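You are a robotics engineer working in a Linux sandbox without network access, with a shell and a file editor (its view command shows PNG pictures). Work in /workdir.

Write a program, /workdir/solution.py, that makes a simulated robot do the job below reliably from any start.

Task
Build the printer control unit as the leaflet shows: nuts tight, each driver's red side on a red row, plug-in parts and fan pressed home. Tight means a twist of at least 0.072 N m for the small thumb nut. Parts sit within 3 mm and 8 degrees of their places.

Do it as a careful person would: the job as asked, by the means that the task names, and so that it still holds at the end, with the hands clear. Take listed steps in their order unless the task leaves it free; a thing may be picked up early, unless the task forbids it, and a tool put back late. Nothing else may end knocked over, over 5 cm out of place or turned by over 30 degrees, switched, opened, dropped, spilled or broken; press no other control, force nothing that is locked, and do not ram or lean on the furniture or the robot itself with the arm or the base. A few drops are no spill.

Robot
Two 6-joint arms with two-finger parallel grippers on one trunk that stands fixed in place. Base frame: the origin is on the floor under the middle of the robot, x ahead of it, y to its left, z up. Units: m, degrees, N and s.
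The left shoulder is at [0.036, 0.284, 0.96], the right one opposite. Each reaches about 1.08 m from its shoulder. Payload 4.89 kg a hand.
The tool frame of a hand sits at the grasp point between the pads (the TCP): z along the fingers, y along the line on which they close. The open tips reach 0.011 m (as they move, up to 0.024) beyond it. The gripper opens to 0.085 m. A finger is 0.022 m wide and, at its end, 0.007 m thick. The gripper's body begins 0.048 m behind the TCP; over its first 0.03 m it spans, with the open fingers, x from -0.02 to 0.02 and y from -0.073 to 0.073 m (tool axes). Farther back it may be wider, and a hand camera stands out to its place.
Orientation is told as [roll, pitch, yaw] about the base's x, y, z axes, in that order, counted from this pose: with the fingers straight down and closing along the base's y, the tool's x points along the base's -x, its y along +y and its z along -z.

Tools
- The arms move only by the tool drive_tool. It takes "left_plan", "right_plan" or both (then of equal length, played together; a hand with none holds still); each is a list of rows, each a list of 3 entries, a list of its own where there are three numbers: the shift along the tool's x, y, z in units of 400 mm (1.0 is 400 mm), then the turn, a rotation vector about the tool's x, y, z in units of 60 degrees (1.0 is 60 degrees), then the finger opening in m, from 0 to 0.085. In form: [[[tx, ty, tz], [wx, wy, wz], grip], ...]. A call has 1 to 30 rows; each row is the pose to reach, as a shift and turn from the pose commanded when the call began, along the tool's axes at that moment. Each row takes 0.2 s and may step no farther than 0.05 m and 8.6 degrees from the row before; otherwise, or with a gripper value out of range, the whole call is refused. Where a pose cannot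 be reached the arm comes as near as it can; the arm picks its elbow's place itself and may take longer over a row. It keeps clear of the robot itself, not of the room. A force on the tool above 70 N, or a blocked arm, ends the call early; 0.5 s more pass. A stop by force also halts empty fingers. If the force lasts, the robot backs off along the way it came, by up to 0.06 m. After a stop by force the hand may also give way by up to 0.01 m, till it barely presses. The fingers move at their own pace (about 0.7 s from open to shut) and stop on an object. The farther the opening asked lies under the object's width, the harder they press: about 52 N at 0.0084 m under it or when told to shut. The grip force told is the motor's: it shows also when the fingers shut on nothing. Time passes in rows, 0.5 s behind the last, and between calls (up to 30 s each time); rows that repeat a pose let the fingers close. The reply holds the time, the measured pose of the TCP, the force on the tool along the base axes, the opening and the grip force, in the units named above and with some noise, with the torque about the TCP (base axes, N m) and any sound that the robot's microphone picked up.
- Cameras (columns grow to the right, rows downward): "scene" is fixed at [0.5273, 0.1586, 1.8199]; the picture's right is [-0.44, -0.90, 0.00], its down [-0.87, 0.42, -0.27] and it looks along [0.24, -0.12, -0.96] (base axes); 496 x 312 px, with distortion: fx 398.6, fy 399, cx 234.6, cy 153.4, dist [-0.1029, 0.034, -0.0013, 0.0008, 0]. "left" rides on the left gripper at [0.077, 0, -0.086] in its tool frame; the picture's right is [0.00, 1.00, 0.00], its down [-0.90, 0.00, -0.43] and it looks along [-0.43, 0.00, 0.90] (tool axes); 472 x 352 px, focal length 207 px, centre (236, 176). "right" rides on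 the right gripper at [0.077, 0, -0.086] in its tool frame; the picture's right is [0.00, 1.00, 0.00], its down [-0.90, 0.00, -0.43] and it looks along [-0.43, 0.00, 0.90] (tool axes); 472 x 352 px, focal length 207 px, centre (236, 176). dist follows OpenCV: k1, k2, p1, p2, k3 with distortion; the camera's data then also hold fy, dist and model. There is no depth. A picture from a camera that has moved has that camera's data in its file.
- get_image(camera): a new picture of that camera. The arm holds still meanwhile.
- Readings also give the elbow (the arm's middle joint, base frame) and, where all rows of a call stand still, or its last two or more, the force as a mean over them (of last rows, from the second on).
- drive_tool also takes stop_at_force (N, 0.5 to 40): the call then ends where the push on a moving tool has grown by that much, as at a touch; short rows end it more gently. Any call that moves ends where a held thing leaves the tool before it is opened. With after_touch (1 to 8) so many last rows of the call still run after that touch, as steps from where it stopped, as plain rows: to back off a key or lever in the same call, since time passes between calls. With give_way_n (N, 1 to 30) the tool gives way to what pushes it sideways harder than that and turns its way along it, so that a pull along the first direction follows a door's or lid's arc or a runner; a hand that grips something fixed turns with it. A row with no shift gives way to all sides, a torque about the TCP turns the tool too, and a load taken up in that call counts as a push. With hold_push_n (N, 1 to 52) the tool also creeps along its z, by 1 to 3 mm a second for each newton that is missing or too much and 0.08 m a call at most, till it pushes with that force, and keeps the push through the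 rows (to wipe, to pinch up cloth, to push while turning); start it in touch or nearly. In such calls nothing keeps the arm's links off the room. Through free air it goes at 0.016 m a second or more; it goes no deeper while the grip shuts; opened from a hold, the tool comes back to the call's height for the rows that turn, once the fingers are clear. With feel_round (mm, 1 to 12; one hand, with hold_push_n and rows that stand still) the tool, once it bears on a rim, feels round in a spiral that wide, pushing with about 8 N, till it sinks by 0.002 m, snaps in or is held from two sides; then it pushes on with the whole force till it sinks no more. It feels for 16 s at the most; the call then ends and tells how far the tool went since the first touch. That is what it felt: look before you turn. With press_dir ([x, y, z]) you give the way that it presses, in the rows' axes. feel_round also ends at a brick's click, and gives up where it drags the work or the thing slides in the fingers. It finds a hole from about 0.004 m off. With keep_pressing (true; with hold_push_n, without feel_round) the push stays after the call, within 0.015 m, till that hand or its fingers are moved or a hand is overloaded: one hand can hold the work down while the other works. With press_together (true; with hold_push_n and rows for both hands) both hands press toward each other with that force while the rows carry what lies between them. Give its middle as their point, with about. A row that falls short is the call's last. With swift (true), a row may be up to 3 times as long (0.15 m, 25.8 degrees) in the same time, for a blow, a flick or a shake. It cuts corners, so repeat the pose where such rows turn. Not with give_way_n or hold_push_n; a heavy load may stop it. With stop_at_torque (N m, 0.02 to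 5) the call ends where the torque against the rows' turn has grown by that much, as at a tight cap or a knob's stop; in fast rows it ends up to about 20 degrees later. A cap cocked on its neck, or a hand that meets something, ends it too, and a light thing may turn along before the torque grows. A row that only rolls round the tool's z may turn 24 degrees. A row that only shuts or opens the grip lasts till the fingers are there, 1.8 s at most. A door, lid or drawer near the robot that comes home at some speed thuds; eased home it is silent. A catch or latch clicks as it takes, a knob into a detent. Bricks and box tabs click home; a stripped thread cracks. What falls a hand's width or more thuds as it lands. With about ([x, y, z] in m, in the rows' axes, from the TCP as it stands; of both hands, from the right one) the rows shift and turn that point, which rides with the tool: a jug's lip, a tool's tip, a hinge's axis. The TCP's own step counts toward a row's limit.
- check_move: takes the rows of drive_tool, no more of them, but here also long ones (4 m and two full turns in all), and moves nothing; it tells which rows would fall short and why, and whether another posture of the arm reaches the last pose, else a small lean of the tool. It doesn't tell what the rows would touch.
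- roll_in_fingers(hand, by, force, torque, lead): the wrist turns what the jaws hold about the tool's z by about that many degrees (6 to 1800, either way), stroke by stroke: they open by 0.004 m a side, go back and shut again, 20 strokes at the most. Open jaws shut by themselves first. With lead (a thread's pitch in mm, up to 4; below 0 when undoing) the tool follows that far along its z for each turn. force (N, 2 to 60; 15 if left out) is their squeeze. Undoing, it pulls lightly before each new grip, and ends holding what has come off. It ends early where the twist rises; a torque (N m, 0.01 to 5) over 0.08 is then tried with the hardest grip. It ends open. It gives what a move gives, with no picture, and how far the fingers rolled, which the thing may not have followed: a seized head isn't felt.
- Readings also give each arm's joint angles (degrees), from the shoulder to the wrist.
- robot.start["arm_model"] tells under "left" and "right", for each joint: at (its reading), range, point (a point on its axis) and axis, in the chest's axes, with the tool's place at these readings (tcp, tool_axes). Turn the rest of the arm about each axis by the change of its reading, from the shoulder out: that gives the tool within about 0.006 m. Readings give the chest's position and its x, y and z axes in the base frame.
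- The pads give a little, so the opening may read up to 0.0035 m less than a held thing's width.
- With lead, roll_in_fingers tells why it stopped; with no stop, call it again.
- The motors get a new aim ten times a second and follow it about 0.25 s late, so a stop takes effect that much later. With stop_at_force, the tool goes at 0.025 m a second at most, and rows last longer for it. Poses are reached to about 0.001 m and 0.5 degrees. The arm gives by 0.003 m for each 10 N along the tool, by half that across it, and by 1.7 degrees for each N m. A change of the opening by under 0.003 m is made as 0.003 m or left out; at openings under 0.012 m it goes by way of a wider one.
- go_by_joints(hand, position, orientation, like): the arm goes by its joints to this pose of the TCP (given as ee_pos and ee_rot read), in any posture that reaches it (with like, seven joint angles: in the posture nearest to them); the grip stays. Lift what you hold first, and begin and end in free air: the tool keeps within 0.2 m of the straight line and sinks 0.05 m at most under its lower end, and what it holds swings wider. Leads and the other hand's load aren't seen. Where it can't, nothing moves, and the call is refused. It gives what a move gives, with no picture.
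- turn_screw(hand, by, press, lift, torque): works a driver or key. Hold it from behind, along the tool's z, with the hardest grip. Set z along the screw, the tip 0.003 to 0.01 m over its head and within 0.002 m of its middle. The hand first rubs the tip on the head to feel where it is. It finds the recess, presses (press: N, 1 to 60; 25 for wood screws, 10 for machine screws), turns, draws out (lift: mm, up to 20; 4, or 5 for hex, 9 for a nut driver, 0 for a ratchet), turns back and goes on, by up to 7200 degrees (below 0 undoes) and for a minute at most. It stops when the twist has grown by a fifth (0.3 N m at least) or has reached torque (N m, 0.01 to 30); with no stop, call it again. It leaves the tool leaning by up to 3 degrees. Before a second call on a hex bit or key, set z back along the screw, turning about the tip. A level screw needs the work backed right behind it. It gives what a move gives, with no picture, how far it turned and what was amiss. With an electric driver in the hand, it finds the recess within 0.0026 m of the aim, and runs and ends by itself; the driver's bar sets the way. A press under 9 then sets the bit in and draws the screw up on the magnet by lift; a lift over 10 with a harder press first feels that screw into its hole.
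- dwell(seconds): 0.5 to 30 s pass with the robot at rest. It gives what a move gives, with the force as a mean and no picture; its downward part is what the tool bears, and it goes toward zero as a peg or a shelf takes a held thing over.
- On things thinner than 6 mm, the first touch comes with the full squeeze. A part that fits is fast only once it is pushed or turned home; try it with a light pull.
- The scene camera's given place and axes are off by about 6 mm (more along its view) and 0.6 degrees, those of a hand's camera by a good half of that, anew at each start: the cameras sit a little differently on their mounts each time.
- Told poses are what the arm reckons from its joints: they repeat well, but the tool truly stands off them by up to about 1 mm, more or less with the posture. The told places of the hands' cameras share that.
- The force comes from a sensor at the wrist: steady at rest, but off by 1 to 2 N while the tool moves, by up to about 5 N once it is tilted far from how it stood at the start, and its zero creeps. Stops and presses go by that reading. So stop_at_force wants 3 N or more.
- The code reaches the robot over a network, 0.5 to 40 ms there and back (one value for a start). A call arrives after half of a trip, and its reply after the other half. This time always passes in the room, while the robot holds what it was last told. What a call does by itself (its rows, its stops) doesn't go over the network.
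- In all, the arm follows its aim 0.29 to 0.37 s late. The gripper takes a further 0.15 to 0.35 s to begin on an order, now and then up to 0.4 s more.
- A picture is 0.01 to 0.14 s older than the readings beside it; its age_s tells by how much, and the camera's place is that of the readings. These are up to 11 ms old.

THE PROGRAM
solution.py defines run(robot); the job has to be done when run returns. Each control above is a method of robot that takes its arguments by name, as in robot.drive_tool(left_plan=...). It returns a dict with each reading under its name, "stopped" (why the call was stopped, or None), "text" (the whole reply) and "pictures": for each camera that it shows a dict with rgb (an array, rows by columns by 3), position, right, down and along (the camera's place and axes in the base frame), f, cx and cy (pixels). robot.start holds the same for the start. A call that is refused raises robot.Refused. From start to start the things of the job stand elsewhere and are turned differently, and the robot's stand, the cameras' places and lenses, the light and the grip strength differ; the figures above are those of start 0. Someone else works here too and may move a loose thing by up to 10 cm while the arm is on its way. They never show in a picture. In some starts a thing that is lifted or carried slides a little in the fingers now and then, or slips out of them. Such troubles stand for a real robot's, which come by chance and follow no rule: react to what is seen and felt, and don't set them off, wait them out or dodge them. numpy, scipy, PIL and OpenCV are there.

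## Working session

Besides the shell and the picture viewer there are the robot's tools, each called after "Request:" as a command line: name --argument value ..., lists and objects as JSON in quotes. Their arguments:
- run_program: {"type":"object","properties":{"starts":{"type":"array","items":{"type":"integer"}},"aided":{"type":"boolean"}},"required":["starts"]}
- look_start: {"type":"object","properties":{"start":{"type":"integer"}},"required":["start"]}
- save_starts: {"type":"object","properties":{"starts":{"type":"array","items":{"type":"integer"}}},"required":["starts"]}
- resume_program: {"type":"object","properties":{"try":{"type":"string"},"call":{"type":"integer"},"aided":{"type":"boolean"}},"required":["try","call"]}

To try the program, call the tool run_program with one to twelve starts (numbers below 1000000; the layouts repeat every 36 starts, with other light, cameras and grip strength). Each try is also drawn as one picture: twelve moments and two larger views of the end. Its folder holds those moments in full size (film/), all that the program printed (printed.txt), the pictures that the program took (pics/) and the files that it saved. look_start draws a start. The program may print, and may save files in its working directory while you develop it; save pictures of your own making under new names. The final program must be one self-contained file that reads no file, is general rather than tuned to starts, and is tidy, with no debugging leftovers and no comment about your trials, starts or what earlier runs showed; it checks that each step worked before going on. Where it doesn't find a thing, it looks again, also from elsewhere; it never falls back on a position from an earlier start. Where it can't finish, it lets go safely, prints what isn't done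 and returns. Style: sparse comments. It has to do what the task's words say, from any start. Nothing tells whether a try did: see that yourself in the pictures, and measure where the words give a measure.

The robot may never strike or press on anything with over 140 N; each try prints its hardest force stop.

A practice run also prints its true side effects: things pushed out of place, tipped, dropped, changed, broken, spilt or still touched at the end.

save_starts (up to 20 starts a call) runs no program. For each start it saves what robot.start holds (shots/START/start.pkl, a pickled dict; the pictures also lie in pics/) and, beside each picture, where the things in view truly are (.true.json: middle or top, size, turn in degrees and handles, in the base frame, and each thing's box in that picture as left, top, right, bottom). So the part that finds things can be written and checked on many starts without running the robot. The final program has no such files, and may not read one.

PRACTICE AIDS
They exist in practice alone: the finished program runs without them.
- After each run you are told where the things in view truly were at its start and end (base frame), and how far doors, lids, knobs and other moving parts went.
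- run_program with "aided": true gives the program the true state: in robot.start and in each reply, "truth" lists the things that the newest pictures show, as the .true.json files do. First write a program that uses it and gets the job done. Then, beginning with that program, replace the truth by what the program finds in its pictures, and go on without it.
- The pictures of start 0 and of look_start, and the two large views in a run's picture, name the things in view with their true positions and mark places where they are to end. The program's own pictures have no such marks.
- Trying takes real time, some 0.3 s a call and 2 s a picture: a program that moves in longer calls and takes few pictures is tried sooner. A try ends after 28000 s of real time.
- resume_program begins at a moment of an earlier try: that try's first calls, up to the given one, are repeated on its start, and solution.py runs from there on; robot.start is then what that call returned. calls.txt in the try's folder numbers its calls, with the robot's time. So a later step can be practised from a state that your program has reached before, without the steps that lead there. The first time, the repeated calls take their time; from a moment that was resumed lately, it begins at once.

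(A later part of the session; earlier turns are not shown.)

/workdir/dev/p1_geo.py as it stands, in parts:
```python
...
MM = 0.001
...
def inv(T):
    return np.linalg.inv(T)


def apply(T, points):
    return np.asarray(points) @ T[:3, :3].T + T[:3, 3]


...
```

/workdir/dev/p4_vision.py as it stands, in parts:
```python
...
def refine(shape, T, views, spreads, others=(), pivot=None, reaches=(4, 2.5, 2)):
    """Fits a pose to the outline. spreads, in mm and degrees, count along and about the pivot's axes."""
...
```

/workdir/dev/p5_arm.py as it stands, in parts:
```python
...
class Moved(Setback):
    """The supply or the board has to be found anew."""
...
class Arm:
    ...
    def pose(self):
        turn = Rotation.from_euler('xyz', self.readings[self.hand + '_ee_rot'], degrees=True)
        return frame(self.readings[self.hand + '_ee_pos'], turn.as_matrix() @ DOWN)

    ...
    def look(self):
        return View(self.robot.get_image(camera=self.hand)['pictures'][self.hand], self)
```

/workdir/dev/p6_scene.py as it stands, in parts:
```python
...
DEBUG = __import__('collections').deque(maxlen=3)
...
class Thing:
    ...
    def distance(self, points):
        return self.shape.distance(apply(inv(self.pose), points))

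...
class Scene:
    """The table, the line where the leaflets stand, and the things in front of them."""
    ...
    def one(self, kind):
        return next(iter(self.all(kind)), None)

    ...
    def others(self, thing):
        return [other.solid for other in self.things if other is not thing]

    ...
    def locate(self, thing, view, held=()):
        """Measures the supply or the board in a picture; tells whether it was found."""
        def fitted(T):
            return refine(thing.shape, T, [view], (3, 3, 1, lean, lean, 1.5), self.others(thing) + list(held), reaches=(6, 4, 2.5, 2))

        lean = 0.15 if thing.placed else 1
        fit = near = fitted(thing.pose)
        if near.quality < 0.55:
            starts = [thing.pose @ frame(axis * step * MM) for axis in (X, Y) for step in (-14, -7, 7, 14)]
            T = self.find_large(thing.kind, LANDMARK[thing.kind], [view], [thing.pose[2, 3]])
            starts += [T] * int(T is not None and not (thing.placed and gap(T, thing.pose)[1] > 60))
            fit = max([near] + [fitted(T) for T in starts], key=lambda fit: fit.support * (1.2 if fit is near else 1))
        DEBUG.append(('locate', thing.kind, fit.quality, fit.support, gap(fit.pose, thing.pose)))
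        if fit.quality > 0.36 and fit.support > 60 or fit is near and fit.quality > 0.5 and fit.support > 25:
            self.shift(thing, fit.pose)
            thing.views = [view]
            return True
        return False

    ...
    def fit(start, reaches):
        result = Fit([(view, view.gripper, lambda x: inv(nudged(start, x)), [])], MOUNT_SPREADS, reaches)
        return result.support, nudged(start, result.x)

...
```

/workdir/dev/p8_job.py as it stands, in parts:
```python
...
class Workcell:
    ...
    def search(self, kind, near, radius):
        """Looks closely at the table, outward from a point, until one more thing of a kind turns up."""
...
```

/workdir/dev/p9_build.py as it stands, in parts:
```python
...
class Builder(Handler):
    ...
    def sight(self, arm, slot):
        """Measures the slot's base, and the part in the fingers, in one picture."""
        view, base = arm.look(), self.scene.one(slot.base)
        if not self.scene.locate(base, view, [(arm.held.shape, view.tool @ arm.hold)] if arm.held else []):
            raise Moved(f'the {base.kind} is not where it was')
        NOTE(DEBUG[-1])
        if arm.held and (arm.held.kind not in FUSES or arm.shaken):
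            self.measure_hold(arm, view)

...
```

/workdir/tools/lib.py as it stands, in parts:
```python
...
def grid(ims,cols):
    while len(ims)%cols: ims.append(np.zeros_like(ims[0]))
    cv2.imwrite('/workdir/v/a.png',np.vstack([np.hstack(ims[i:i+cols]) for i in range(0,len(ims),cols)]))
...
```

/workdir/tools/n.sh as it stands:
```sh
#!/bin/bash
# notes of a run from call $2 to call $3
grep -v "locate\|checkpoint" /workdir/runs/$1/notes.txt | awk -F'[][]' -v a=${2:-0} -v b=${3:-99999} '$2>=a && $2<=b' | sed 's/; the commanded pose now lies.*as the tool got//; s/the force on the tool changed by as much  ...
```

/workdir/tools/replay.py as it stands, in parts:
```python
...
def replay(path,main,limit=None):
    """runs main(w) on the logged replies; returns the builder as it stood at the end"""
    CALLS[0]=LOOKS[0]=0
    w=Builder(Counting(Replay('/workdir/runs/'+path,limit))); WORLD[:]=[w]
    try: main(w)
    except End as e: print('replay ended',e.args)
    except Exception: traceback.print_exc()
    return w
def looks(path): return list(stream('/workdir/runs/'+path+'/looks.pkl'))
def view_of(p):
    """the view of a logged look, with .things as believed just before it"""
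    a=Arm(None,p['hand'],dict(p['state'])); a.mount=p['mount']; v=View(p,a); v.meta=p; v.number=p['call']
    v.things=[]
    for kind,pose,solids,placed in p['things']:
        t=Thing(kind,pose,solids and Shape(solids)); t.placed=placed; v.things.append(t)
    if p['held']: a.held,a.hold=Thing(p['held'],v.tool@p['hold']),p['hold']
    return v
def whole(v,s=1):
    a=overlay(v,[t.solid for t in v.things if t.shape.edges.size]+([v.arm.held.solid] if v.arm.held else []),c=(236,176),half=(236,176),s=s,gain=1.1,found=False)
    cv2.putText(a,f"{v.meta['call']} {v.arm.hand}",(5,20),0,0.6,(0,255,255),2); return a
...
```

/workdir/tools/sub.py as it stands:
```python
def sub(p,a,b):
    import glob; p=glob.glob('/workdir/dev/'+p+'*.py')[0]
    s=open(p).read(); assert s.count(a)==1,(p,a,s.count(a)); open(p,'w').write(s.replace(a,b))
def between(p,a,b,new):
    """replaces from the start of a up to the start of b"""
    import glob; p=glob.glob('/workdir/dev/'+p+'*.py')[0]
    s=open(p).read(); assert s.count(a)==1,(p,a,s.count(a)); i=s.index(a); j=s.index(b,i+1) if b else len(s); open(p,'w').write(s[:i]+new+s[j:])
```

```bash
cd /workdir && tools/n.sh 027_start38 897 930 170; cat > /tmp/a.py <<'EOF'
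exec(open('/workdir/tools/replay.py').read())
L=looks('027_start38')
ims=[]
for p in L:
    if p['call'] in (818,863) or 897<p['call']<925:
        v=view_of(p); print(p['call'],p['hand'],p['held'])
        if p['held']=='relay' and abs(v.tool[0,3]-0.73)<0.03 and abs(v.tool[1,3])<0.03:
            sc=Scene(); sc.things=v.things; sc.table=sc.one('supply').pose[2,3]; sc.back=1.05
            ok=sc.locate(sc.one('board'),v,[v.arm.held.solid]); print(ok,DEBUG[-1], v.tool[:3,3].round(3))
            v=view_of(p); ims.append(whole(v,2))
grid(ims[:4],2)
EOF
python3 /tmp/a.py
```

```text
[897] === slot 17 relay
[902] descent relay set lowest False touched False early -0.2 [-0.6  0.  -0.9]
[903] grip width 14.9 of 14.8
[906] hold relay 150 q 0.43 0.43 moved [-0.3  0.  -0. ] [-0.  -0.2 -0. ] w 14.9
[908] hold relay 151 q 0.54 0.54 moved [-0.1 -0.   0.4] [ 0.  -1.7  0. ] w 14.9
[910] hold relay 152 q 0.54 0.54 moved [-0.1  0.   0.2] [-0. -1.  0.] w 14.9
[912] touch relay 2.2 rise 7.3 [ 0.5 -0.2]
[916] touch relay 0.0 rise 5.5 [-0.1 -0.3]
[917]    |  ['heard: snap']
[917]    press 25 [-4.3 -0.9 22.8] 1 823.1
[918]   pushed: rise 0.1 [0.3 1.7 3.2]
[923] probe relay 1.0
[924]    press 25 [-8.4 -5.9 24.5] 0 831.9
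[925]    press 50 [-12.8  -8.2  50.7] 0 831.5
[926] pressed 0.3 [-3.1 -2.5  3.8]
[927] === slot 18 fan
818 right relay
False ('locate', 'board', 0.4159502524002615, 55.88219117103903, (0.5966411194978273, 0.1694801541383898)) [ 0.728 -0.008  0.834]
863 right relay
False ('locate', 'board', 0.4169319840538884, 55.95762696918874, (0.33323818679580985, 0.004380372721329017)) [ 0.728 -0.007  0.832]
899 right None
906 right relay
True ('locate', 'board', 0.4563592963394003, 65.91526522063546, (0.6809173672773626, 0.5157019217825091)) [ 0.728 -0.008  0.839]
908 right relay
True ('locate', 'board', 0.442859200578049, 67.41412694168415, (0.20177079120644076, 0.1130730006965512)) [ 0.727 -0.007  0.832]
910 right relay
True ('locate', 'board', 0.43882011643944024, 65.92053482599177, (0.16192483994632795, 0.1747417104836411)) [ 0.728 -0.006  0.833]
```

View /workdir/v/a.png

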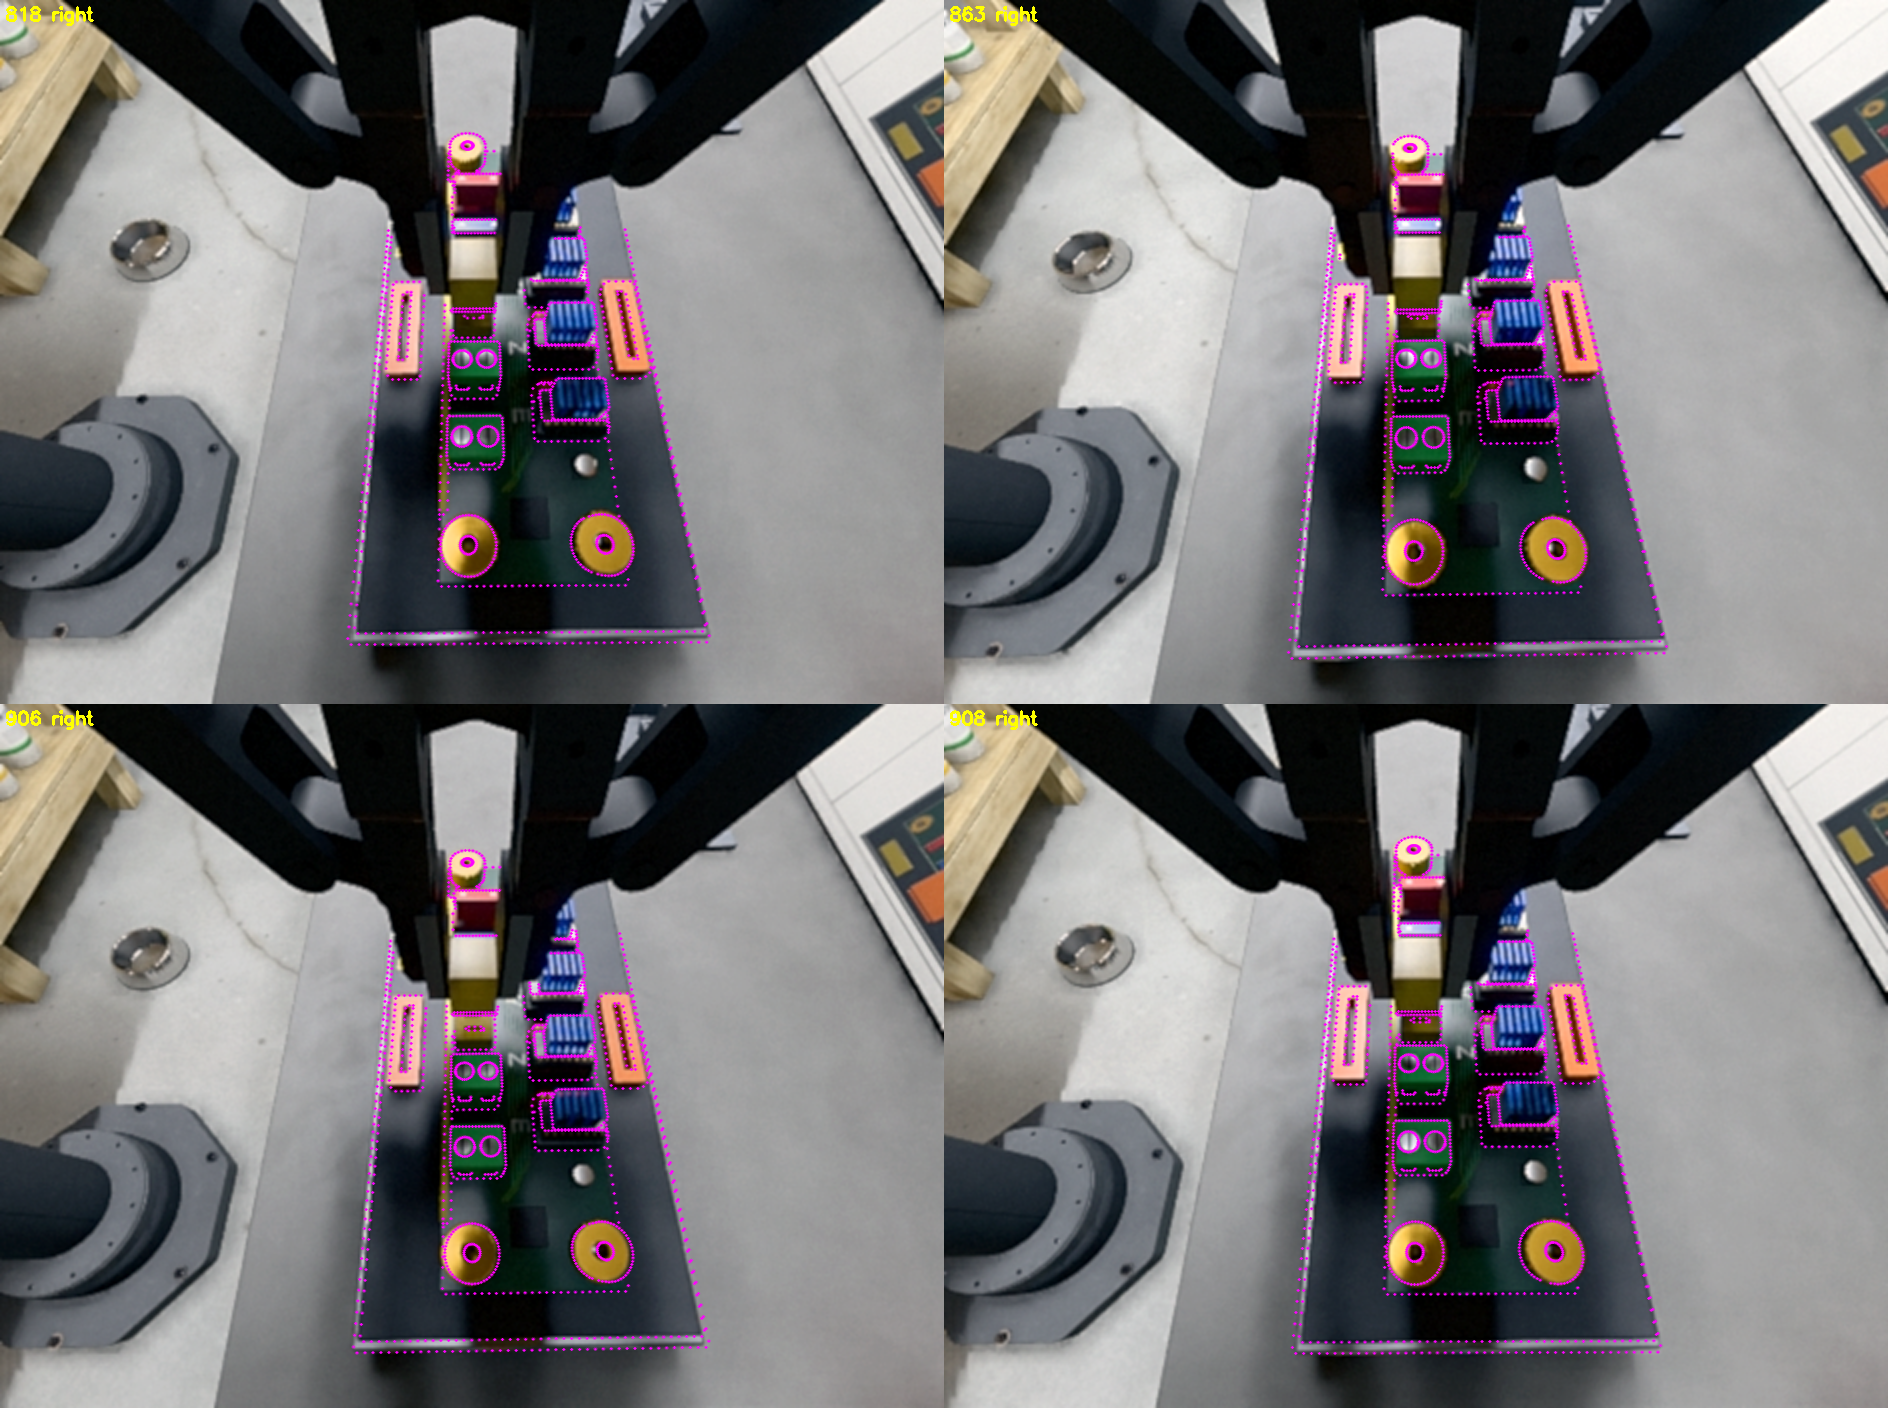

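```bash
cd /workdir && cat dev/p4_vision.py | sed -n 1,285p
```

```text
# ---------------------------------------------------------------- seeing

OPPONENT = np.array([[0.3, 0.59, 0.11], [0.7, -0.7, 0], [0.4, 0.4, -0.8]], np.float32)
HUES = {  # middle and half width in degrees, least saturation
    'red': (357, 14, 0.13), 'blue': (220, 24, 0.19), 'green': (143, 32, 0.11), 'warm': (47, 15, 0.13), 'orange': (23, 10, 0.15)}
EXPLAINED = {  # the colours that may show a sign
    'red': ('red', 'orange'), 'blue': ('blue',), 'green': ('green',), 'orange': ('orange', 'red', 'brass'),
    'warm': ('yellow', 'brass', 'pins', 'gold', 'orange'), 'bright': ('white', 'steel', 'pale', 'case', 'gold')}


def edge_channels():
    """For each pair of inner and outer colour, the mix of channels that steps down across their edge."""
    value = LOOK_OF @ OPPONENT.T
    step = value[:, None] - value[None]
    coloured = np.linalg.norm(step[..., 1:], axis=-1) > 30
    coloured[TINT['hole']] = coloured[:, TINT['hole']] = False
    channel = unit(step * np.where(coloured[..., None], (0.15, 1, 1), (1, 0, 0)))
    unsigned = ~coloured & (np.abs(step[..., 0]) < 50)
    channel[unsigned] = (1, 0, 0)
    return channel, unsigned


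CHANNEL, UNSIGNED = edge_channels()


def ramp(value, low, high):
    return np.clip((value - low) / (high - low), 0, 1)


def neutral(rgb):
    """The picture with its commonest tint made grey."""
    some = rgb[::4, ::4].reshape(-1, 3)
    some = some[(some.min(1) > 45) & (some.max(1) < 245)]
    cast, ratio = np.zeros(3), np.log(some / some.mean(1, keepdims=True))
    for width in (0.25, 0.12, 0.06, 0.04):
        grey = np.linalg.norm(ratio - cast, axis=1) < width
        cast = np.median(ratio[grey], 0) if grey.sum() > 50 else cast
    return np.minimum(rgb * np.exp(cast.max() - cast).astype(np.float32), 255)


def streak(degrees, half=18):
    end = np.round(half * np.array([np.cos(degrees * DEG), np.sin(degrees * DEG)])).astype(int)
    return cv2.line(np.zeros((2 * half + 1,) * 2, np.uint8), (half - end).tolist(), (half + end).tolist(), 1)


class View:
    """A picture from a hand's camera."""

    def __init__(self, picture, arm):
        rgb = neutral(picture['rgb'].astype(np.float32))
        self.rgb, self.image = rgb.round().astype(np.uint8), rgb @ OPPONENT.T
        self.f, self.centre = picture['f'], np.array([picture['cx'], picture['cy']]) - 0.5
        self.size = np.array(self.rgb.shape[1::-1])
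        told = Rotation.from_matrix(np.stack([picture[k] for k in ('right', 'down', 'along')], 1)).as_matrix()
        self.arm, self.tool = arm, frame(arm.pose[:3, 3], told @ CAMERA[:3, :3].T)
        self.gripper = gripper(round(max(arm.width, 0), 1))

    @property
    def pose(self):
        return self.tool @ self.arm.mount

    def pixels(self, points):
        """Picture coordinates of points in the camera's frame."""
        return self.centre + self.f * points[..., :2] / np.maximum(points[..., 2:], 1e-3)

    def project(self, points):
        return self.pixels(apply(inv(self.pose), points))

    def rays(self, uv):
        return unit(np.concatenate([(uv - self.centre) / self.f, np.ones_like(uv[..., :1], float)], -1))

    def on_plane(self, uv, z):
        pose = self.pose
        ray = self.rays(np.asarray(uv, float)) @ pose[:3, :3].T
        return pose[:3, 3] + ray * (np.expand_dims(z, -1) - pose[2, 3]) / np.minimum(ray[..., 2:], -1e-3)

    def within(self, uv, margin=2):
        return ((uv >= margin) & (uv <= self.size - 1 - margin)).all(-1)

    @staticmethod
    def sample(image, uv):
        uv = uv.astype(np.float32)
        return cv2.remap(image, uv[..., 0], uv[..., 1], cv2.INTER_LINEAR)

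    def painted(self, things, step=3):
        """The colour that these shapes, posed in the base frame, give each pixel; -1 where there is none."""
        uv = np.mgrid[1:self.size[1]:step, 1:self.size[0]:step][::-1].transpose(1, 2, 0)
        depth, tint = first_hit([(shape, inv(self.pose) @ T) for shape, T in things], self.rays(uv.reshape(-1, 2)))
        tint = np.where(np.isfinite(depth), tint, -1).reshape(uv.shape[:2]).repeat(step, 0).repeat(step, 1)
        return np.pad(tint, (0, 2), 'edge')[:self.size[1], :self.size[0]]

    def discount(self, things):
        """Lets the colours that these shapes explain speak neither for nor against anything else."""
        def near(mask):
            return cv2.dilate(mask.astype(np.uint8), np.ones((7, 7), np.uint8)) > 0

        tint, hue = self.painted(things, 2), self.hsv[0]
        laminate = (tint == TINT['pcb']) & (self.signs[SIGNS.index('green')] > 127)
        for sign, colours in EXPLAINED.items():
            explained, shown = near(np.isin(tint, [TINT[colour] for colour in colours])), self.signs[SIGNS.index(sign)]
            if sign == 'green' and laminate.any():
                explained |= near(tint == TINT['pcb']) & (hue > np.percentile(hue[laminate], 70) - 15)
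            shown[explained] = np.minimum(shown[explained], 110)
        vars(self).pop('evidence', None)
        self.blobs.cache_clear()

    def hsv(self):
        return cv2.split(cv2.cvtColor(cv2.GaussianBlur(self.rgb.astype(np.float32), (0, 0), 0.6), cv2.COLOR_RGB2HSV))

    def free(self):
        """Mask of the pixels that the hand leaves free."""
        return (self.painted([(self.gripper, self.tool)]) < 0).astype(np.float32)

    def signs(self):
        """For each of SIGNS, how much each pixel shows it, from 0 to 255."""
        hue, saturation, value = self.hsv
        strength = saturation * value / (value / 4 + 90)
        vivid, maps = ramp(strength, 0.2, 0.4), []
        for middle, half, least in HUES.values():
            tinted = strength * ramp(np.abs((hue - middle + 180) % 360 - 180), half + 4, half - 3)
            nearby = cv2.dilate(tinted, np.ones((5, 5), np.uint8))
            maps.append(ramp(tinted, least, least + 0.2) * ramp(tinted / (nearby + 1e-3), 0.35, 0.7))
        light = self.image[..., 0]
        filled = np.where(self.free > 0, light, np.median(light[self.free > 0]))
        ground = cv2.medianBlur(np.clip(filled, 0, 255).astype(np.uint8), 51).astype(np.float32)
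        smooth = cv2.medianBlur(light.astype(np.uint8), 3)
        around = np.max([cv2.morphologyEx(smooth, cv2.MORPH_OPEN, streak(a)) for a in range(0, 180, 15)], 0).astype(np.float32)
        bright = ramp((light - around) / np.clip(np.minimum(0.7 * around + 15, 255 - around), 25, None), 0.12, 0.45) * (1 - vivid)
        dark = ramp(1 - light / (ground + 1), 0.15, 0.5)
        odd = ramp(np.abs(light - ground) / (ground + 20), 0.03, 0.25) * (1 - vivid)
        return (np.array(maps + [bright, dark, odd]) * self.free * 255).astype(np.uint8)

    def evidence(self):
        """The signs, one above the other. Glare counts a little for any colour, and orange for its neighbours."""
        share = np.eye(len(SIGNS), dtype=np.float32)
        share[:5, SIGNS.index('bright')] = 0.35
        share[[SIGNS.index('red'), SIGNS.index('warm')], SIGNS.index('orange')] = 0.45
        return np.minimum(np.tensordot(share, self.signs, 1), 255).astype(np.uint8).reshape(-1, self.size[0])

    @functools.lru_cache(maxsize=72)
    def blobs(self, sign):
        """Patches that show a sign: the pixels of each."""
        mask = (self.signs[SIGNS.index(sign)] > 127).astype(np.uint8)
        mask = cv2.morphologyEx(mask, cv2.MORPH_CLOSE, np.ones((3, 3), np.uint8))
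        count, labels, stats, _ = cv2.connectedComponentsWithStats(mask)
        return [np.argwhere(labels == k)[:, ::-1] for k in range(1, count) if stats[k, 4] >= 12]

    def shows(self, point, radius=0.0):
        """Whether a ball lies in the free part of the picture."""
        seen = apply(inv(self.pose), point) + radius * np.array([(0, 0, 0), X, -X, Y, -Y])
        uv = self.pixels(seen)
        return bool(self.within(uv).all() and self.sample(self.free, uv[None]).min() > 0.5)


def first_hit(things, rays):
    """Depth and colour that rays from the camera meet; things are (shape, pose in the camera)."""
    depth, tint = np.full(len(rays), np.inf), np.zeros(len(rays), int)
    for shape, T in things:
        centre = apply(T, shape.centre)
        some = np.flatnonzero(centre @ centre - (rays @ centre) ** 2 < shape.radius ** 2)
        if len(some):
            d, solid = shape.cast(inv(T)[:3, 3], rays[some] @ T[:3, :3])
            nearer = d < depth[some]
            depth[some[nearer]], tint[some[nearer]] = d[nearer], shape.tint[solid[nearer]]
    return depth, tint


def skin_counts(shape, poses, view):
    """What each patch of the shape's skin counts in this view, for each pose."""
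    _, normals, tint, counts = shape.skin
    sight = np.einsum('nij,ni->nj', poses[:, :3, :3], view.pose[:3, 3] - poses[:, :3, 3]) - shape.centre
    counts, bright = counts[(sight @ DIRECTIONS.T).argmax(1)], tint == TINT['white']
    counts[:, bright] *= ramp(poses[:, 2, :3] @ normals[bright].T, 0.1, 0.5)
    return counts


def agreement(shape, poses, views):
    """For each pose, the area in mm2 whose colour agrees less the area where it doesn't, and their sum."""
    points, _, tint, _ = shape.skin
    score, area = np.zeros((2, len(poses)))
    for view in views:
        T = (inv(view.pose) @ poses).astype(np.float32)
        seen = T[:, :3, :3] @ points.T + T[:, :3, 3:]
        scale = np.float32(view.f) / np.maximum(seen[:, 2], np.float32(1e-3))
        u, v = (seen[:, k] * scale + np.float32(view.centre[k]) for k in (0, 1))
        counts = skin_counts(shape, poses, view) * cv2.remap(view.free, u, v, cv2.INTER_NEAREST)
        rows = np.clip(v, 0, view.size[1] - 1) + SIGN_OF[tint] * view.size[1]
        shown = cv2.remap(view.evidence, u, rows.astype(np.float32), cv2.INTER_LINEAR) / np.float32(255)
        score, area = score + 2 * (counts * (shown - BAR_OF[tint])).sum(1), area + counts.sum(1)
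    return score, area


def climb(shape, T, views, spreads, rounds=5, count=48, along=np.eye(4)):
    """Random search round a pose for the best agreement; spreads are in mm and degrees, along the given axes."""
    spreads, random = np.array(spreads) * np.repeat((MM, DEG), 3), np.random.default_rng(1)
    for scale in 0.65 ** np.arange(rounds):
        steps = random.normal(size=(count, 6)) * spreads * scale @ np.kron(np.eye(2), along[:3, :3].T)
        steps[0] = 0
        poses = np.tile(T, (count, 1, 1))
        poses[:, :3, :3] = Rotation.from_rotvec(steps[:, 3:]).as_matrix() @ T[:3, :3]
        poses[:, :3, 3] = apply(T, shape.centre) + steps[:, :3] - poses[:, :3, :3] @ shape.centre
        score, area = agreement(shape, poses, views)
        T = poses[score.argmax()]
    return T, score.max(), score.max() / max(area[score.argmax()], 1)


def find_edges(view, shape, T, others, reach):
    """Looks for the shape's outline within reach pixels of where the pose T (in the camera) puts it."""
    points, out, solid, weight = shape.outline(inv(T)[:3, 3], (1.6 if shape.radius < 0.04 else 3) / view.f)
    seen = apply(T, points)
    uv = view.pixels(seen)
    normal = unit(view.pixels(apply(T, points + out * 1e-4)) - uv)
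    keep = view.within(uv, reach + 2) & (seen[:, 2] > 0.02)
    points, solid, weight, seen, uv, normal = (a[keep] for a in (points, solid, weight, seen, uv, normal))
    things, distance, inner = [(shape, T)] + others, np.linalg.norm(seen, axis=1), shape.tint[solid]
    depth_in, tint_in = first_hit(things, view.rays(uv - normal * 0.7))
    depth_out, outer = first_hit(things, view.rays(uv + normal * 1.0))
    keep = (tint_in == inner) & (outer != inner) & (depth_out > distance - 3 * MM) & (depth_in > distance - 6 * MM)
    if shape is not view.gripper:
        for side in BOTH:
            keep &= np.isinf(first_hit([(view.gripper, inv(view.arm.mount))], view.rays(uv + normal * side))[0])
    points, weight, uv, normal, inner, outer = (a[keep] for a in (points, weight, uv, normal, inner, outer))
    if not len(points):
        return points, uv, normal, weight, weight
    offsets = np.arange(-reach - 2, reach + 2.1, 0.5)
    profile = view.sample(view.image, uv[:, None] + normal[:, None] * offsets[:, None])
    profile = (profile * CHANNEL[inner, outer][:, None]).sum(-1).astype(np.float32)
    slope = cv2.filter2D(profile, -1, np.array([[0.1, 0.25, 0.2, 0, -0.2, -0.25, -0.1]], np.float32))
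    slope = np.where(UNSIGNED[inner, outer][:, None], np.abs(slope), slope)
    left, mid, right = slope[:, 2:-4], slope[:, 3:-3], slope[:, 4:-2]
    score = np.where((mid >= left) & (mid > right), mid, 0) * np.exp(-(offsets[3:-3] / reach) ** 2)
    best, row = score.argmax(1), np.arange(len(points))
    left, mid, right = left[row, best], mid[row, best], right[row, best]
    offset = offsets[3:-3][best] + 0.25 * (right - left) / np.maximum(2 * mid - left - right, 1e-6)
    strength = np.where(score[row, best] > 0, mid, 0)
    offset = np.where(strength > 0, offset, 0)
    return points, uv + normal * offset[:, None], normal, weight, strength ** 2 / (strength ** 2 + 6 ** 2)


class Fit:
    """Least squares on outlines.

    Each term is (view, shape, pose in that camera as a function of x, other things in the base frame).
    x has a zero-mean prior with the given spreads. quality is the share of the outline that was found.
    """

    def __init__(self, terms, spreads, reaches):
        def errors(x):
            return np.concatenate([((view.pixels(apply(pose(x), f[0])) - f[1]) * f[2]).sum(1)
                                   for (view, _, pose, _), f in zip(terms, found)])

        x = np.zeros(len(spreads))
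        for reach in reaches:
            found = [find_edges(view, shape, pose(x), [(s, inv(view.pose) @ T) for s, T in others], reach)
                     for view, shape, pose, others in terms]
            weight, clear = (np.concatenate([f[k] for f in found]) for k in (3, 4))
            error, step = errors(x), np.zeros(len(x))
            J = np.stack([(errors(x + change * 1e-3) - error) / 1e-3 for change in np.diag(spreads)], 1)
            for scale in reach * np.array([1, 0.6, 0.4, 0.3, 0.25]):
                w = weight * clear / (1 + ((error + J @ step) / scale) ** 2) ** 2
                step = -np.linalg.solve(J.T @ (J * w[:, None]) + np.eye(len(x)), J.T @ (w * error) + x / spreads)
            x = x + step * spreads
        self.x, self.support = x, (weight * clear * np.exp(-errors(x) ** 2 / 0.8)).sum()
        self.length = max(weight.sum(), 10)
        self.quality = self.support / self.length


def refine(shape, T, views, spreads, others=(), pivot=None, reaches=(4, 2.5, 2)):
    """Fits a pose to the outline. spreads, in mm and degrees, count along and about the pivot's axes."""
    pivot = frame(apply(T, shape.centre)) if pivot is None else pivot
    rest = inv(pivot) @ T

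    def moved(start):
        return lambda x: start @ frame(x[:3], rot(x[3:])) @ rest

    fit = Fit([(view, shape, moved(inv(view.pose) @ pivot), others) for view in views],
              np.array(spreads) * np.repeat((MM, DEG), 3), reaches)
    fit.pose = moved(pivot)(fit.x)
    return fit
```

```bash
cd /workdir && ls runs | tail -14; cat > /tmp/a.py <<'EOF'
exec(open('/workdir/tools/replay.py').read())
import sys, collections
for run in sys.argv[1:]:
    rows=collections.defaultdict(list)
    for p in looks(run):
        if not p['held'] or p['held'] in ('standoff','board','supply'): continue
        v=view_of(p); sc=Scene(); sc.things=v.things
        b,s=sc.one('board'),sc.one('supply')
        if not b or not b.placed or b.distance(v.arm.held.centre)>0.035 and p['held']!='fan' or v.tool[2,2]>-0.98 or np.linalg.norm((v.tool[:3,3]-b.centre)[:2])>0.09: continue
        r=[];pts=[]
        for t in (b,s):
            f=refine(t.shape,t.pose,[v],(3,3,1,.15,.15,1.5),sc.others(t)+[v.arm.held.solid],reaches=(6,4,2.5,2))
            r+=[f.quality,f.support]; pts.append(apply(f.pose@inv(t.pose),v.arm.held.centre))
        rows[p['held']].append(r+[np.linalg.norm((pts[0]-pts[1])[:2])/MM])
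    print(run)
    for k,r in rows.items():
        r=np.array(r); print('  %-9s n%2d board q %.2f s %3.0f | supply q %.2f s %3.0f | diff med %.1f max %.1f'%(k,len(r),*r[:,:4].min(0),np.median(r[:,4]),r[:,4].max()))
EOF
(python3 /tmp/a.py 027_start38 027_start39 026_start37 026_start54 > /tmp/o1 2>&1 &  python3 /tmp/a.py 027_start41 027_start79 026_start48 > /tmp/o2 2>&1; wait); cat /tmp/o1 /tmp/o2
```

```text
023_start30
023_start4
024_start18
025_start18
026_start37
026_start43
026_start48
026_start54
027_start38
027_start39
027_start41
027_start79
028_start38
029_start38
027_start38
  nut       n12 board q 0.55 s 196 | supply q 0.62 s  70 | diff med 0.5 max 0.7
  driver    n17 board q 0.62 s 280 | supply q 0.76 s 121 | diff med 0.4 max 0.6
  red fuse  n 2 board q 0.61 s 243 | supply q 0.73 s 110 | diff med 0.4 max 0.4
  blue fuse n 2 board q 0.59 s 227 | supply q 0.68 s 104 | diff med 0.6 max 0.7
  plug      n 4 board q 0.51 s  59 | supply q 0.56 s  34 | diff med 0.4 max 0.5
  relay     n 7 board q 0.42 s  56 | supply q 0.61 s  97 | diff med 0.4 max 0.6
  fan       n 2 board q 0.52 s  73 | supply q 0.69 s  83 | diff med 0.6 max 0.6
027_start39
  nut       n 8 board q 0.60 s 215 | supply q 0.62 s  70 | diff med 1.1 max 1.3
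  driver    n12 board q 0.66 s 303 | supply q 0.61 s  95 | diff med 1.1 max 1.3
  red fuse  n 2 board q 0.65 s 257 | supply q 0.72 s 110 | diff med 0.6 max 0.6
  blue fuse n 2 board q 0.64 s 234 | supply q 0.71 s 109 | diff med 0.3 max 0.3
  plug      n 5 board q 0.50 s  51 | supply q 0.76 s  36 | diff med 0.9 max 1.1
  relay     n 3 board q 0.45 s  67 | supply q 0.61 s  93 | diff med 0.6 max 0.7
  fan       n 6 board q 0.45 s  42 | supply q 0.56 s  44 | diff med 0.7 max 0.8
026_start37
  nut       n 8 board q 0.71 s 105 | supply q 0.72 s  85 | diff med 0.2 max 0.4
  driver    n 8 board q 0.76 s 311 | supply q 0.81 s 130 | diff med 0.2 max 0.5
  red fuse  n 2 board q 0.70 s 270 | supply q 0.83 s 124 | diff med 0.2 max 0.2
  blue fuse n 2 board q 0.71 s 255 | supply q 0.80 s 119 | diff med 0.1 max 0.1
  plug      n 4 board q 0.62 s  70 | supply q 0.72 s  43 | diff med 0.5 max 0.5
  relay     n 4 board q 0.67 s 181 | supply q 0.80 s 128 | diff med 0.3 max 0.4
  fan       n 2 board q 0.61 s  92 | supply q 0.85 s 107 | diff med 0.4 max 0.4
026_start54
  nut       n 8 board q 0.74 s 112 | supply q 0.77 s  86 | diff med 0.8 max 1.0
  driver    n 8 board q 0.71 s 318 | supply q 0.77 s 113 | diff med 0.8 max 0.9
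  red fuse  n 2 board q 0.72 s 269 | supply q 0.83 s 122 | diff med 0.9 max 0.9
  blue fuse n 2 board q 0.73 s 258 | supply q 0.79 s 118 | diff med 0.9 max 1.0
  plug      n 4 board q 0.63 s  69 | supply q 0.80 s  42 | diff med 1.0 max 1.1
  relay     n 2 board q 0.59 s  78 | supply q 0.72 s 110 | diff med 0.7 max 0.7
  fan       n 2 board q 0.58 s  83 | supply q 0.74 s  84 | diff med 0.7 max 0.8
027_start41
  nut       n 8 board q 0.72 s 234 | supply q 0.73 s  87 | diff med 0.7 max 1.2
  driver    n 8 board q 0.69 s 321 | supply q 0.76 s 110 | diff med 0.7 max 0.9
  red fuse  n 4 board q 0.73 s 270 | supply q 0.79 s 116 | diff med 0.6 max 0.6
  blue fuse n 2 board q 0.75 s 258 | supply q 0.79 s 123 | diff med 0.7 max 0.7
  plug      n 5 board q 0.64 s 195 | supply q 0.72 s 118 | diff med 0.6 max 0.8
  relay     n 3 board q 0.58 s  80 | supply q 0.73 s 100 | diff med 0.9 max 0.9
  fan       n 2 board q 0.61 s  88 | supply q 0.70 s  86 | diff med 0.8 max 0.8
027_start79
  nut       n 8 board q 0.66 s 214 | supply q 0.69 s  81 | diff med 0.2 max 0.4
  driver    n 8 board q 0.69 s 282 | supply q 0.76 s 120 | diff med 0.3 max 0.6
  red fuse  n 2 board q 0.70 s 263 | supply q 0.71 s 107 | diff med 0.2 max 0.2
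  blue fuse n 2 board q 0.70 s 243 | supply q 0.70 s 105 | diff med 0.2 max 0.2
  plug      n 4 board q 0.53 s  61 | supply q 0.75 s  45 | diff med 0.5 max 1.1
  relay     n 4 board q 0.53 s  76 | supply q 0.64 s  97 | diff med 0.4 max 0.4
  fan       n 3 board q 0.48 s  60 | supply q 0.67 s  77 | diff med 0.8 max 0.8
026_start48
  nut       n 8 board q 0.66 s 221 | supply q 0.68 s  91 | diff med 0.3 max 0.3
  driver    n15 board q 0.70 s 313 | supply q 0.67 s 108 | diff med 0.4 max 0.9
  red fuse  n 2 board q 0.69 s 275 | supply q 0.80 s 125 | diff med 0.3 max 0.3
  blue fuse n 2 board q 0.65 s 248 | supply q 0.76 s 118 | diff med 0.2 max 0.3
  plug      n 4 board q 0.59 s  64 | supply q 0.80 s  42 | diff med 0.6 max 0.9
  relay     n 2 board q 0.70 s 124 | supply q 0.77 s 145 | diff med 0.1 max 0.1
  fan       n 2 board q 0.64 s  80 | supply q 0.72 s  85 | diff med 0.1 max 0.2
```

```bash
cd /workdir && python3 - <<'EOF'
exec(open('tools/sub.py').read())
sub('p6',"if fit.quality > 0.36 and fit.support > 60 or fit is near and fit.quality > 0.5 and fit.support > 25:","if fit.quality > 0.36 and fit.support > (20 if fit is near else 60):")
sub('p9','''        view, base = arm.look(), self.scene.one(slot.base)
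        if not self.scene.locate(base, view, [(arm.held.shape, view.tool @ arm.hold)] if arm.held else []):
            raise Moved(f'the {base.kind} is not where it was')
''','''        view, scene = arm.look(), self.scene
        held = [(arm.held.shape, view.tool @ arm.hold)] if arm.held else []
        if not any(scene.locate(scene.one(kind), view, held) for kind in dict.fromkeys((slot.base, 'supply'))):
            raise Moved('the unit is not where it was')
''')
EOF
tools/n.sh 027_start38 300 420 150; echo; tools/n.sh 027_start79 70 125 150
```

```text
[303] descent driver pass lowest False touched False early -0.3 [ 0.7 -0.5  0.4]
[304] grip width 20.5 of 20.5
[307] hold driver 53 q 0.22 0.36 moved [ 0.4 -0.1 -3.1] [ -0.1 -12.1   0.1] w 20.5
[311] taker q 0.13 support 10 [-0.4 -0.6 -0.3] [ 0. -0. -0.] short 2.1
[313] handover touched False [ 0.9 -0.2 -0.3] width 9.7 of 9.4 [-0.8  5.9 -0.5] [-0.9 -6.7 -0.9]
[319] hold driver 55 q 0.35 0.35 moved [0.5 0.  0.2] [-0.   0.2  0. ] w 9.7
[321] hold driver 56 q 0.48 0.48 moved [-0.  -0.   0.1] [ 0.  -0.1 -0. ] w 9.7
[323] touch driver 2.2 rise 6.5 [0.3 0. ]
[326] touch driver 0.0 rise 5.3 [-0.3 -0.2]
[327]    press 25 [-5.5 -2.2 24.8] 0 828.9
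[328]    press 50 [-19.2  -7.3  49.6] 0 821.0
[329]    press 52 [-7.9 -1.1 51.6] 0 820.9
[331]   pushed: rise -2.4 [-6.8 -1.4  2.9]
[334]    caught [-4.   1.6 -1.4] 2.7
[337] hold driver 57 q 0.24 0.24 moved [1.6 0.  0.5] [-0.  -0.1  0. ] w 9.2
[339] hold driver 58 q 0.3 0.3 moved [0.1 0.  0.1] [-0. -0.  0.] w 9.2
[341] hold driver 59 q 0.26 0.26 moved [-0.  0. -0.] [-0.  0.  0.] w 9.2
[344] touch driver 2.2 rise 9.9 [-0.2 -0.2]
[347] touch driver 0.0 rise 2.5 [0.3 0.4]
[348]    press 25 [-7.5 -5.6 23.9] 0 822.9
[349]    press 50 [-13.4  -6.7  50.8] 0 822.5
[350]    press 52 [-9.4 -3.3 52.9] 0 822.3
[352]   pushed: rise 1.8 [-2.9 -0.3  2.3]
[355]    caught [-5.4  1.1 -2.1] 3.1
[360]   second look [0.16, 0.38, 0.19, 0.42] confirmed
[361] hold driver 60 q 0.16 0.38 moved [-5.1 -0.   2.8] [ 0. -8. -0.] w 9.2
[363] hold driver 62 q 0.48 0.48 moved [-0.4  0.  -0.1] [ 0.  -0.3 -0. ] w 9.2
[365] hold driver 63 q 0.46 0.46 moved [-0.1 -0.  -0. ] [ 0.  0. -0.] w 9.2
[367] touch driver 2.2 rise 2.0 [0.6 0.1]
[370] touch driver 0.0 rise 3.9 [ 0.1 -0. ]
[371]    press 25 [-6.1 -3.5 24.4] 0 823.0
[372]    press 50 [-11.9  -4.8  48.6] 0 822.8
[373]    press 52 [-8.  -5.  52.3] 0 822.6
[374]   pushed: rise 3.4 [-1.5 -1.2  5.6]
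[377]    caught [-3.5  1.4 -1.1] 5.6
[378] SETBACK driver Setback('it does not go in') insert 
[385] === slot 9 driver
[390] descent driver set lowest False touched False early 0.6 [ 0.  -0.4 -0.2]
[391] grip width 9.2 of 9.4
[394] hold driver 65 q 0.35 0.35 moved [0.7 0.  0.2] [-0.   0.2  0. ] w 9.2
[396] hold driver 66 q 0.42 0.42 moved [ 0.1 -0.   0.1] [ 0. -0. -0.] w 9.2
[398] touch driver -2.2 rise 5.5 [0.3 0.1]
[401] touch driver 0.0 rise 5.4 [-0.2 -0. ]
[402]    |  ['heard: snap']
[402]    press 25 [-7.6 -2.2 20.7] 1 820.9
[403]   pushed: rise -0.3 [-3.4  0.6  4.2]
[408] probe driver -0.5
[409]    press 25 [-6.5 -3.7 25.9] 0 827.7
[410]    press 50 [-10.7  -4.6  49.1] 0 827.3
[412] pressed -0.9 [-0.5 -0.5  2.7]
[413] === slot 10 driver
[420] descent driver pass lowest True touched True early -1.2 [0.1 1.3 1.8]

[71] descent standoff set lowest False touched False early -0.3 [ 0.  -0.7  0.4]
[72] grip width 12.7 of 12.9
[75] hold standoff 19 q 0.35 0.5 moved [ 0.5 -0.   0.5] [-0.   8.8  0. ] w 12.7
[77] hold standoff 20 q 0.42 0.42 moved [0.6 0.  0.2] [-0.  0.  0.] w 12.7
[79] hold standoff 21 q 0.39 0.39 moved [-0.  0.  0.] [0. 0. 0.] w 12.7
[83] touch standoff 0.0 rise 18.3 [-2.8  0.2]
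[84]    | stopped in row 3: it sank and bears again, or is held from two sides ['the left tool went since the first touch: [-0.0005, -0.0001, -0.0105]
[84]   felt: rise 7.4
[87] hold standoff 22 q 0.37 0.37 moved [-0.2  0.  -0. ] [0. 0. 0.] w 12.7
[89] hold standoff 23 q 0.38 0.38 moved [ 0.  0. -0.] [0. 0. 0.] w 12.7
[90] touch standoff 0.0 rise 17.6 [-2.3  0.1]
[91]    | stopped in row 3: it sank and bears again, or is held from two sides ['the left tool went since the first touch: [-0.0004, -0.0001, -0.0099]
[91]   felt: rise 7.7
[94] hold standoff 24 q 0.37 0.37 moved [ 0.  0. -0.] [0. 0. 0.] w 12.7
[96] hold standoff 25 q 0.39 0.39 moved [-0.1 -0.  -0. ] [-0.  0.  0.] w 12.7
[97] touch standoff 0.0 rise 17.5 [-2.  -0.3]
[98]    | stopped in row 3: it sank and bears again, or is held from two sides ['the left tool went since the first touch: [-0.0001, 0.0002, -0.0105]'
[98]   felt: rise 7.1
[99] SETBACK standoff Setback('it does not go in') insert 
[106] === slot 1 standoff
[111] descent standoff set lowest False touched False early -0.1 [-0.4 -0.7 -0.7]
[112] grip width 12.7 of 12.9
[115] hold standoff 27 q 0.47 0.47 moved [ 0.7 -0.   0.3] [ 0.  0. -0.] w 12.7
[117] hold standoff 28 q 0.42 0.42 moved [-0.2 -0.   0. ] [ 0. -0. -0.] w 12.7
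[119] touch standoff 0.0 rise -0.4 [0.5 0.1]
[121] === slot 2 standoff
```

```bash
cd /workdir && cat tools/n.sh; cat > tools/ins.py <<'EOF'
import sys,glob,re,subprocess
for run in sys.argv[1:]:
  for d in sorted(glob.glob(f'/workdir/runs/{run}_*')):
    name=d.split('/')[-1]
    L=subprocess.run(['/workdir/tools/n.sh',name,'0','9999','200'],capture_output=True,text=True).stdout.split('\n')
    out=[];cur=None
    for l in L:
        m=re.match(r'\[(\d+)\] touch (driver|red fuse|blue fuse|plug|relay|fan) (\S+) rise (\S+)',l)
        if m and float(m[3])!=0: cur=[m[2].split()[-1][:3]+':']; out.append(cur)
        elif cur is not None:
            if 'felt: rise' in l: cur.append('F')
            m=re.search(r'press (\d+) \[.*\] (\d) ',l)
            if m: cur.append(m[1][0]+('!' if m[2]!='0' else ''))
            if 'heard: snap' in l and not any('!' in c for c in cur): cur.append('*')
            if 'probe' in l or 'SETBACK' in l or 'hold' in l: cur=None
    print(name[4:],' '.join(''.join(c).replace('*2!','2!').replace('*5!','5!') for c in out))
EOF
python3 tools/ins.py 023 026 027
```

```text
#!/bin/bash
# notes of a run from call $2 to call $3
grep -v "locate\|checkpoint" /workdir/runs/$1/notes.txt | awk -F'[][]' -v a=${2:-0} -v b=${3:-99999} '$2>=a && $2<=b' | sed 's/; the commanded pose now lies.*as the tool got//; s/the force on the tool changed by as much as was asked/touch/; s/ (left hand)//; s/ (right hand)//; s/drive_tool //' | cut -c1-${4:-170}
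start18 
start23 fus:*F fus:*F plu:2! rel:*F
start30 fus:2! fus:2! plu:2! rel:*F
start4 fus:2! fus:*F plu:2! rel:F25!
start37 dri:2! dri:2! dri:F25! dri:2! fus:F2! fus:*F plu:F25! plu:2! rel:25! fan:25!
start43 
start48 dri:F25! dri:2! dri:2! dri:255 dri:255 dri:2! fus:2! fus:2! plu:2! plu:2! rel:*F fan:25!
start54 dri:2! dri:F2! dri:F25! dri:2! fus:F2! fus:2! plu:2! plu:2! rel:25! fan:2!
start38 dri:255 dri:255 dri:255 dri:2! dri:2! dri:2! dri:*F fus:2! fus:2! plu:2! plu:*F rel:2! fan:2!
start39 dri:25! dri:F25! dri:255 dri:255 dri:2! dri:25! fus:2! fus:2! plu:2! plu:2! rel:F255 fan:255 fan:255 fan:F25!
start41 dri:2! dri:2! dri:2! dri:2! fus:F fus:2! fus:2! plu:*F plu:2! rel:F25! fan:25!
start79 dri:2! dri:*F dri:F25! dri:25! fus:2! fus:2! plu:25! plu:2! rel:F25! fan:25!
```

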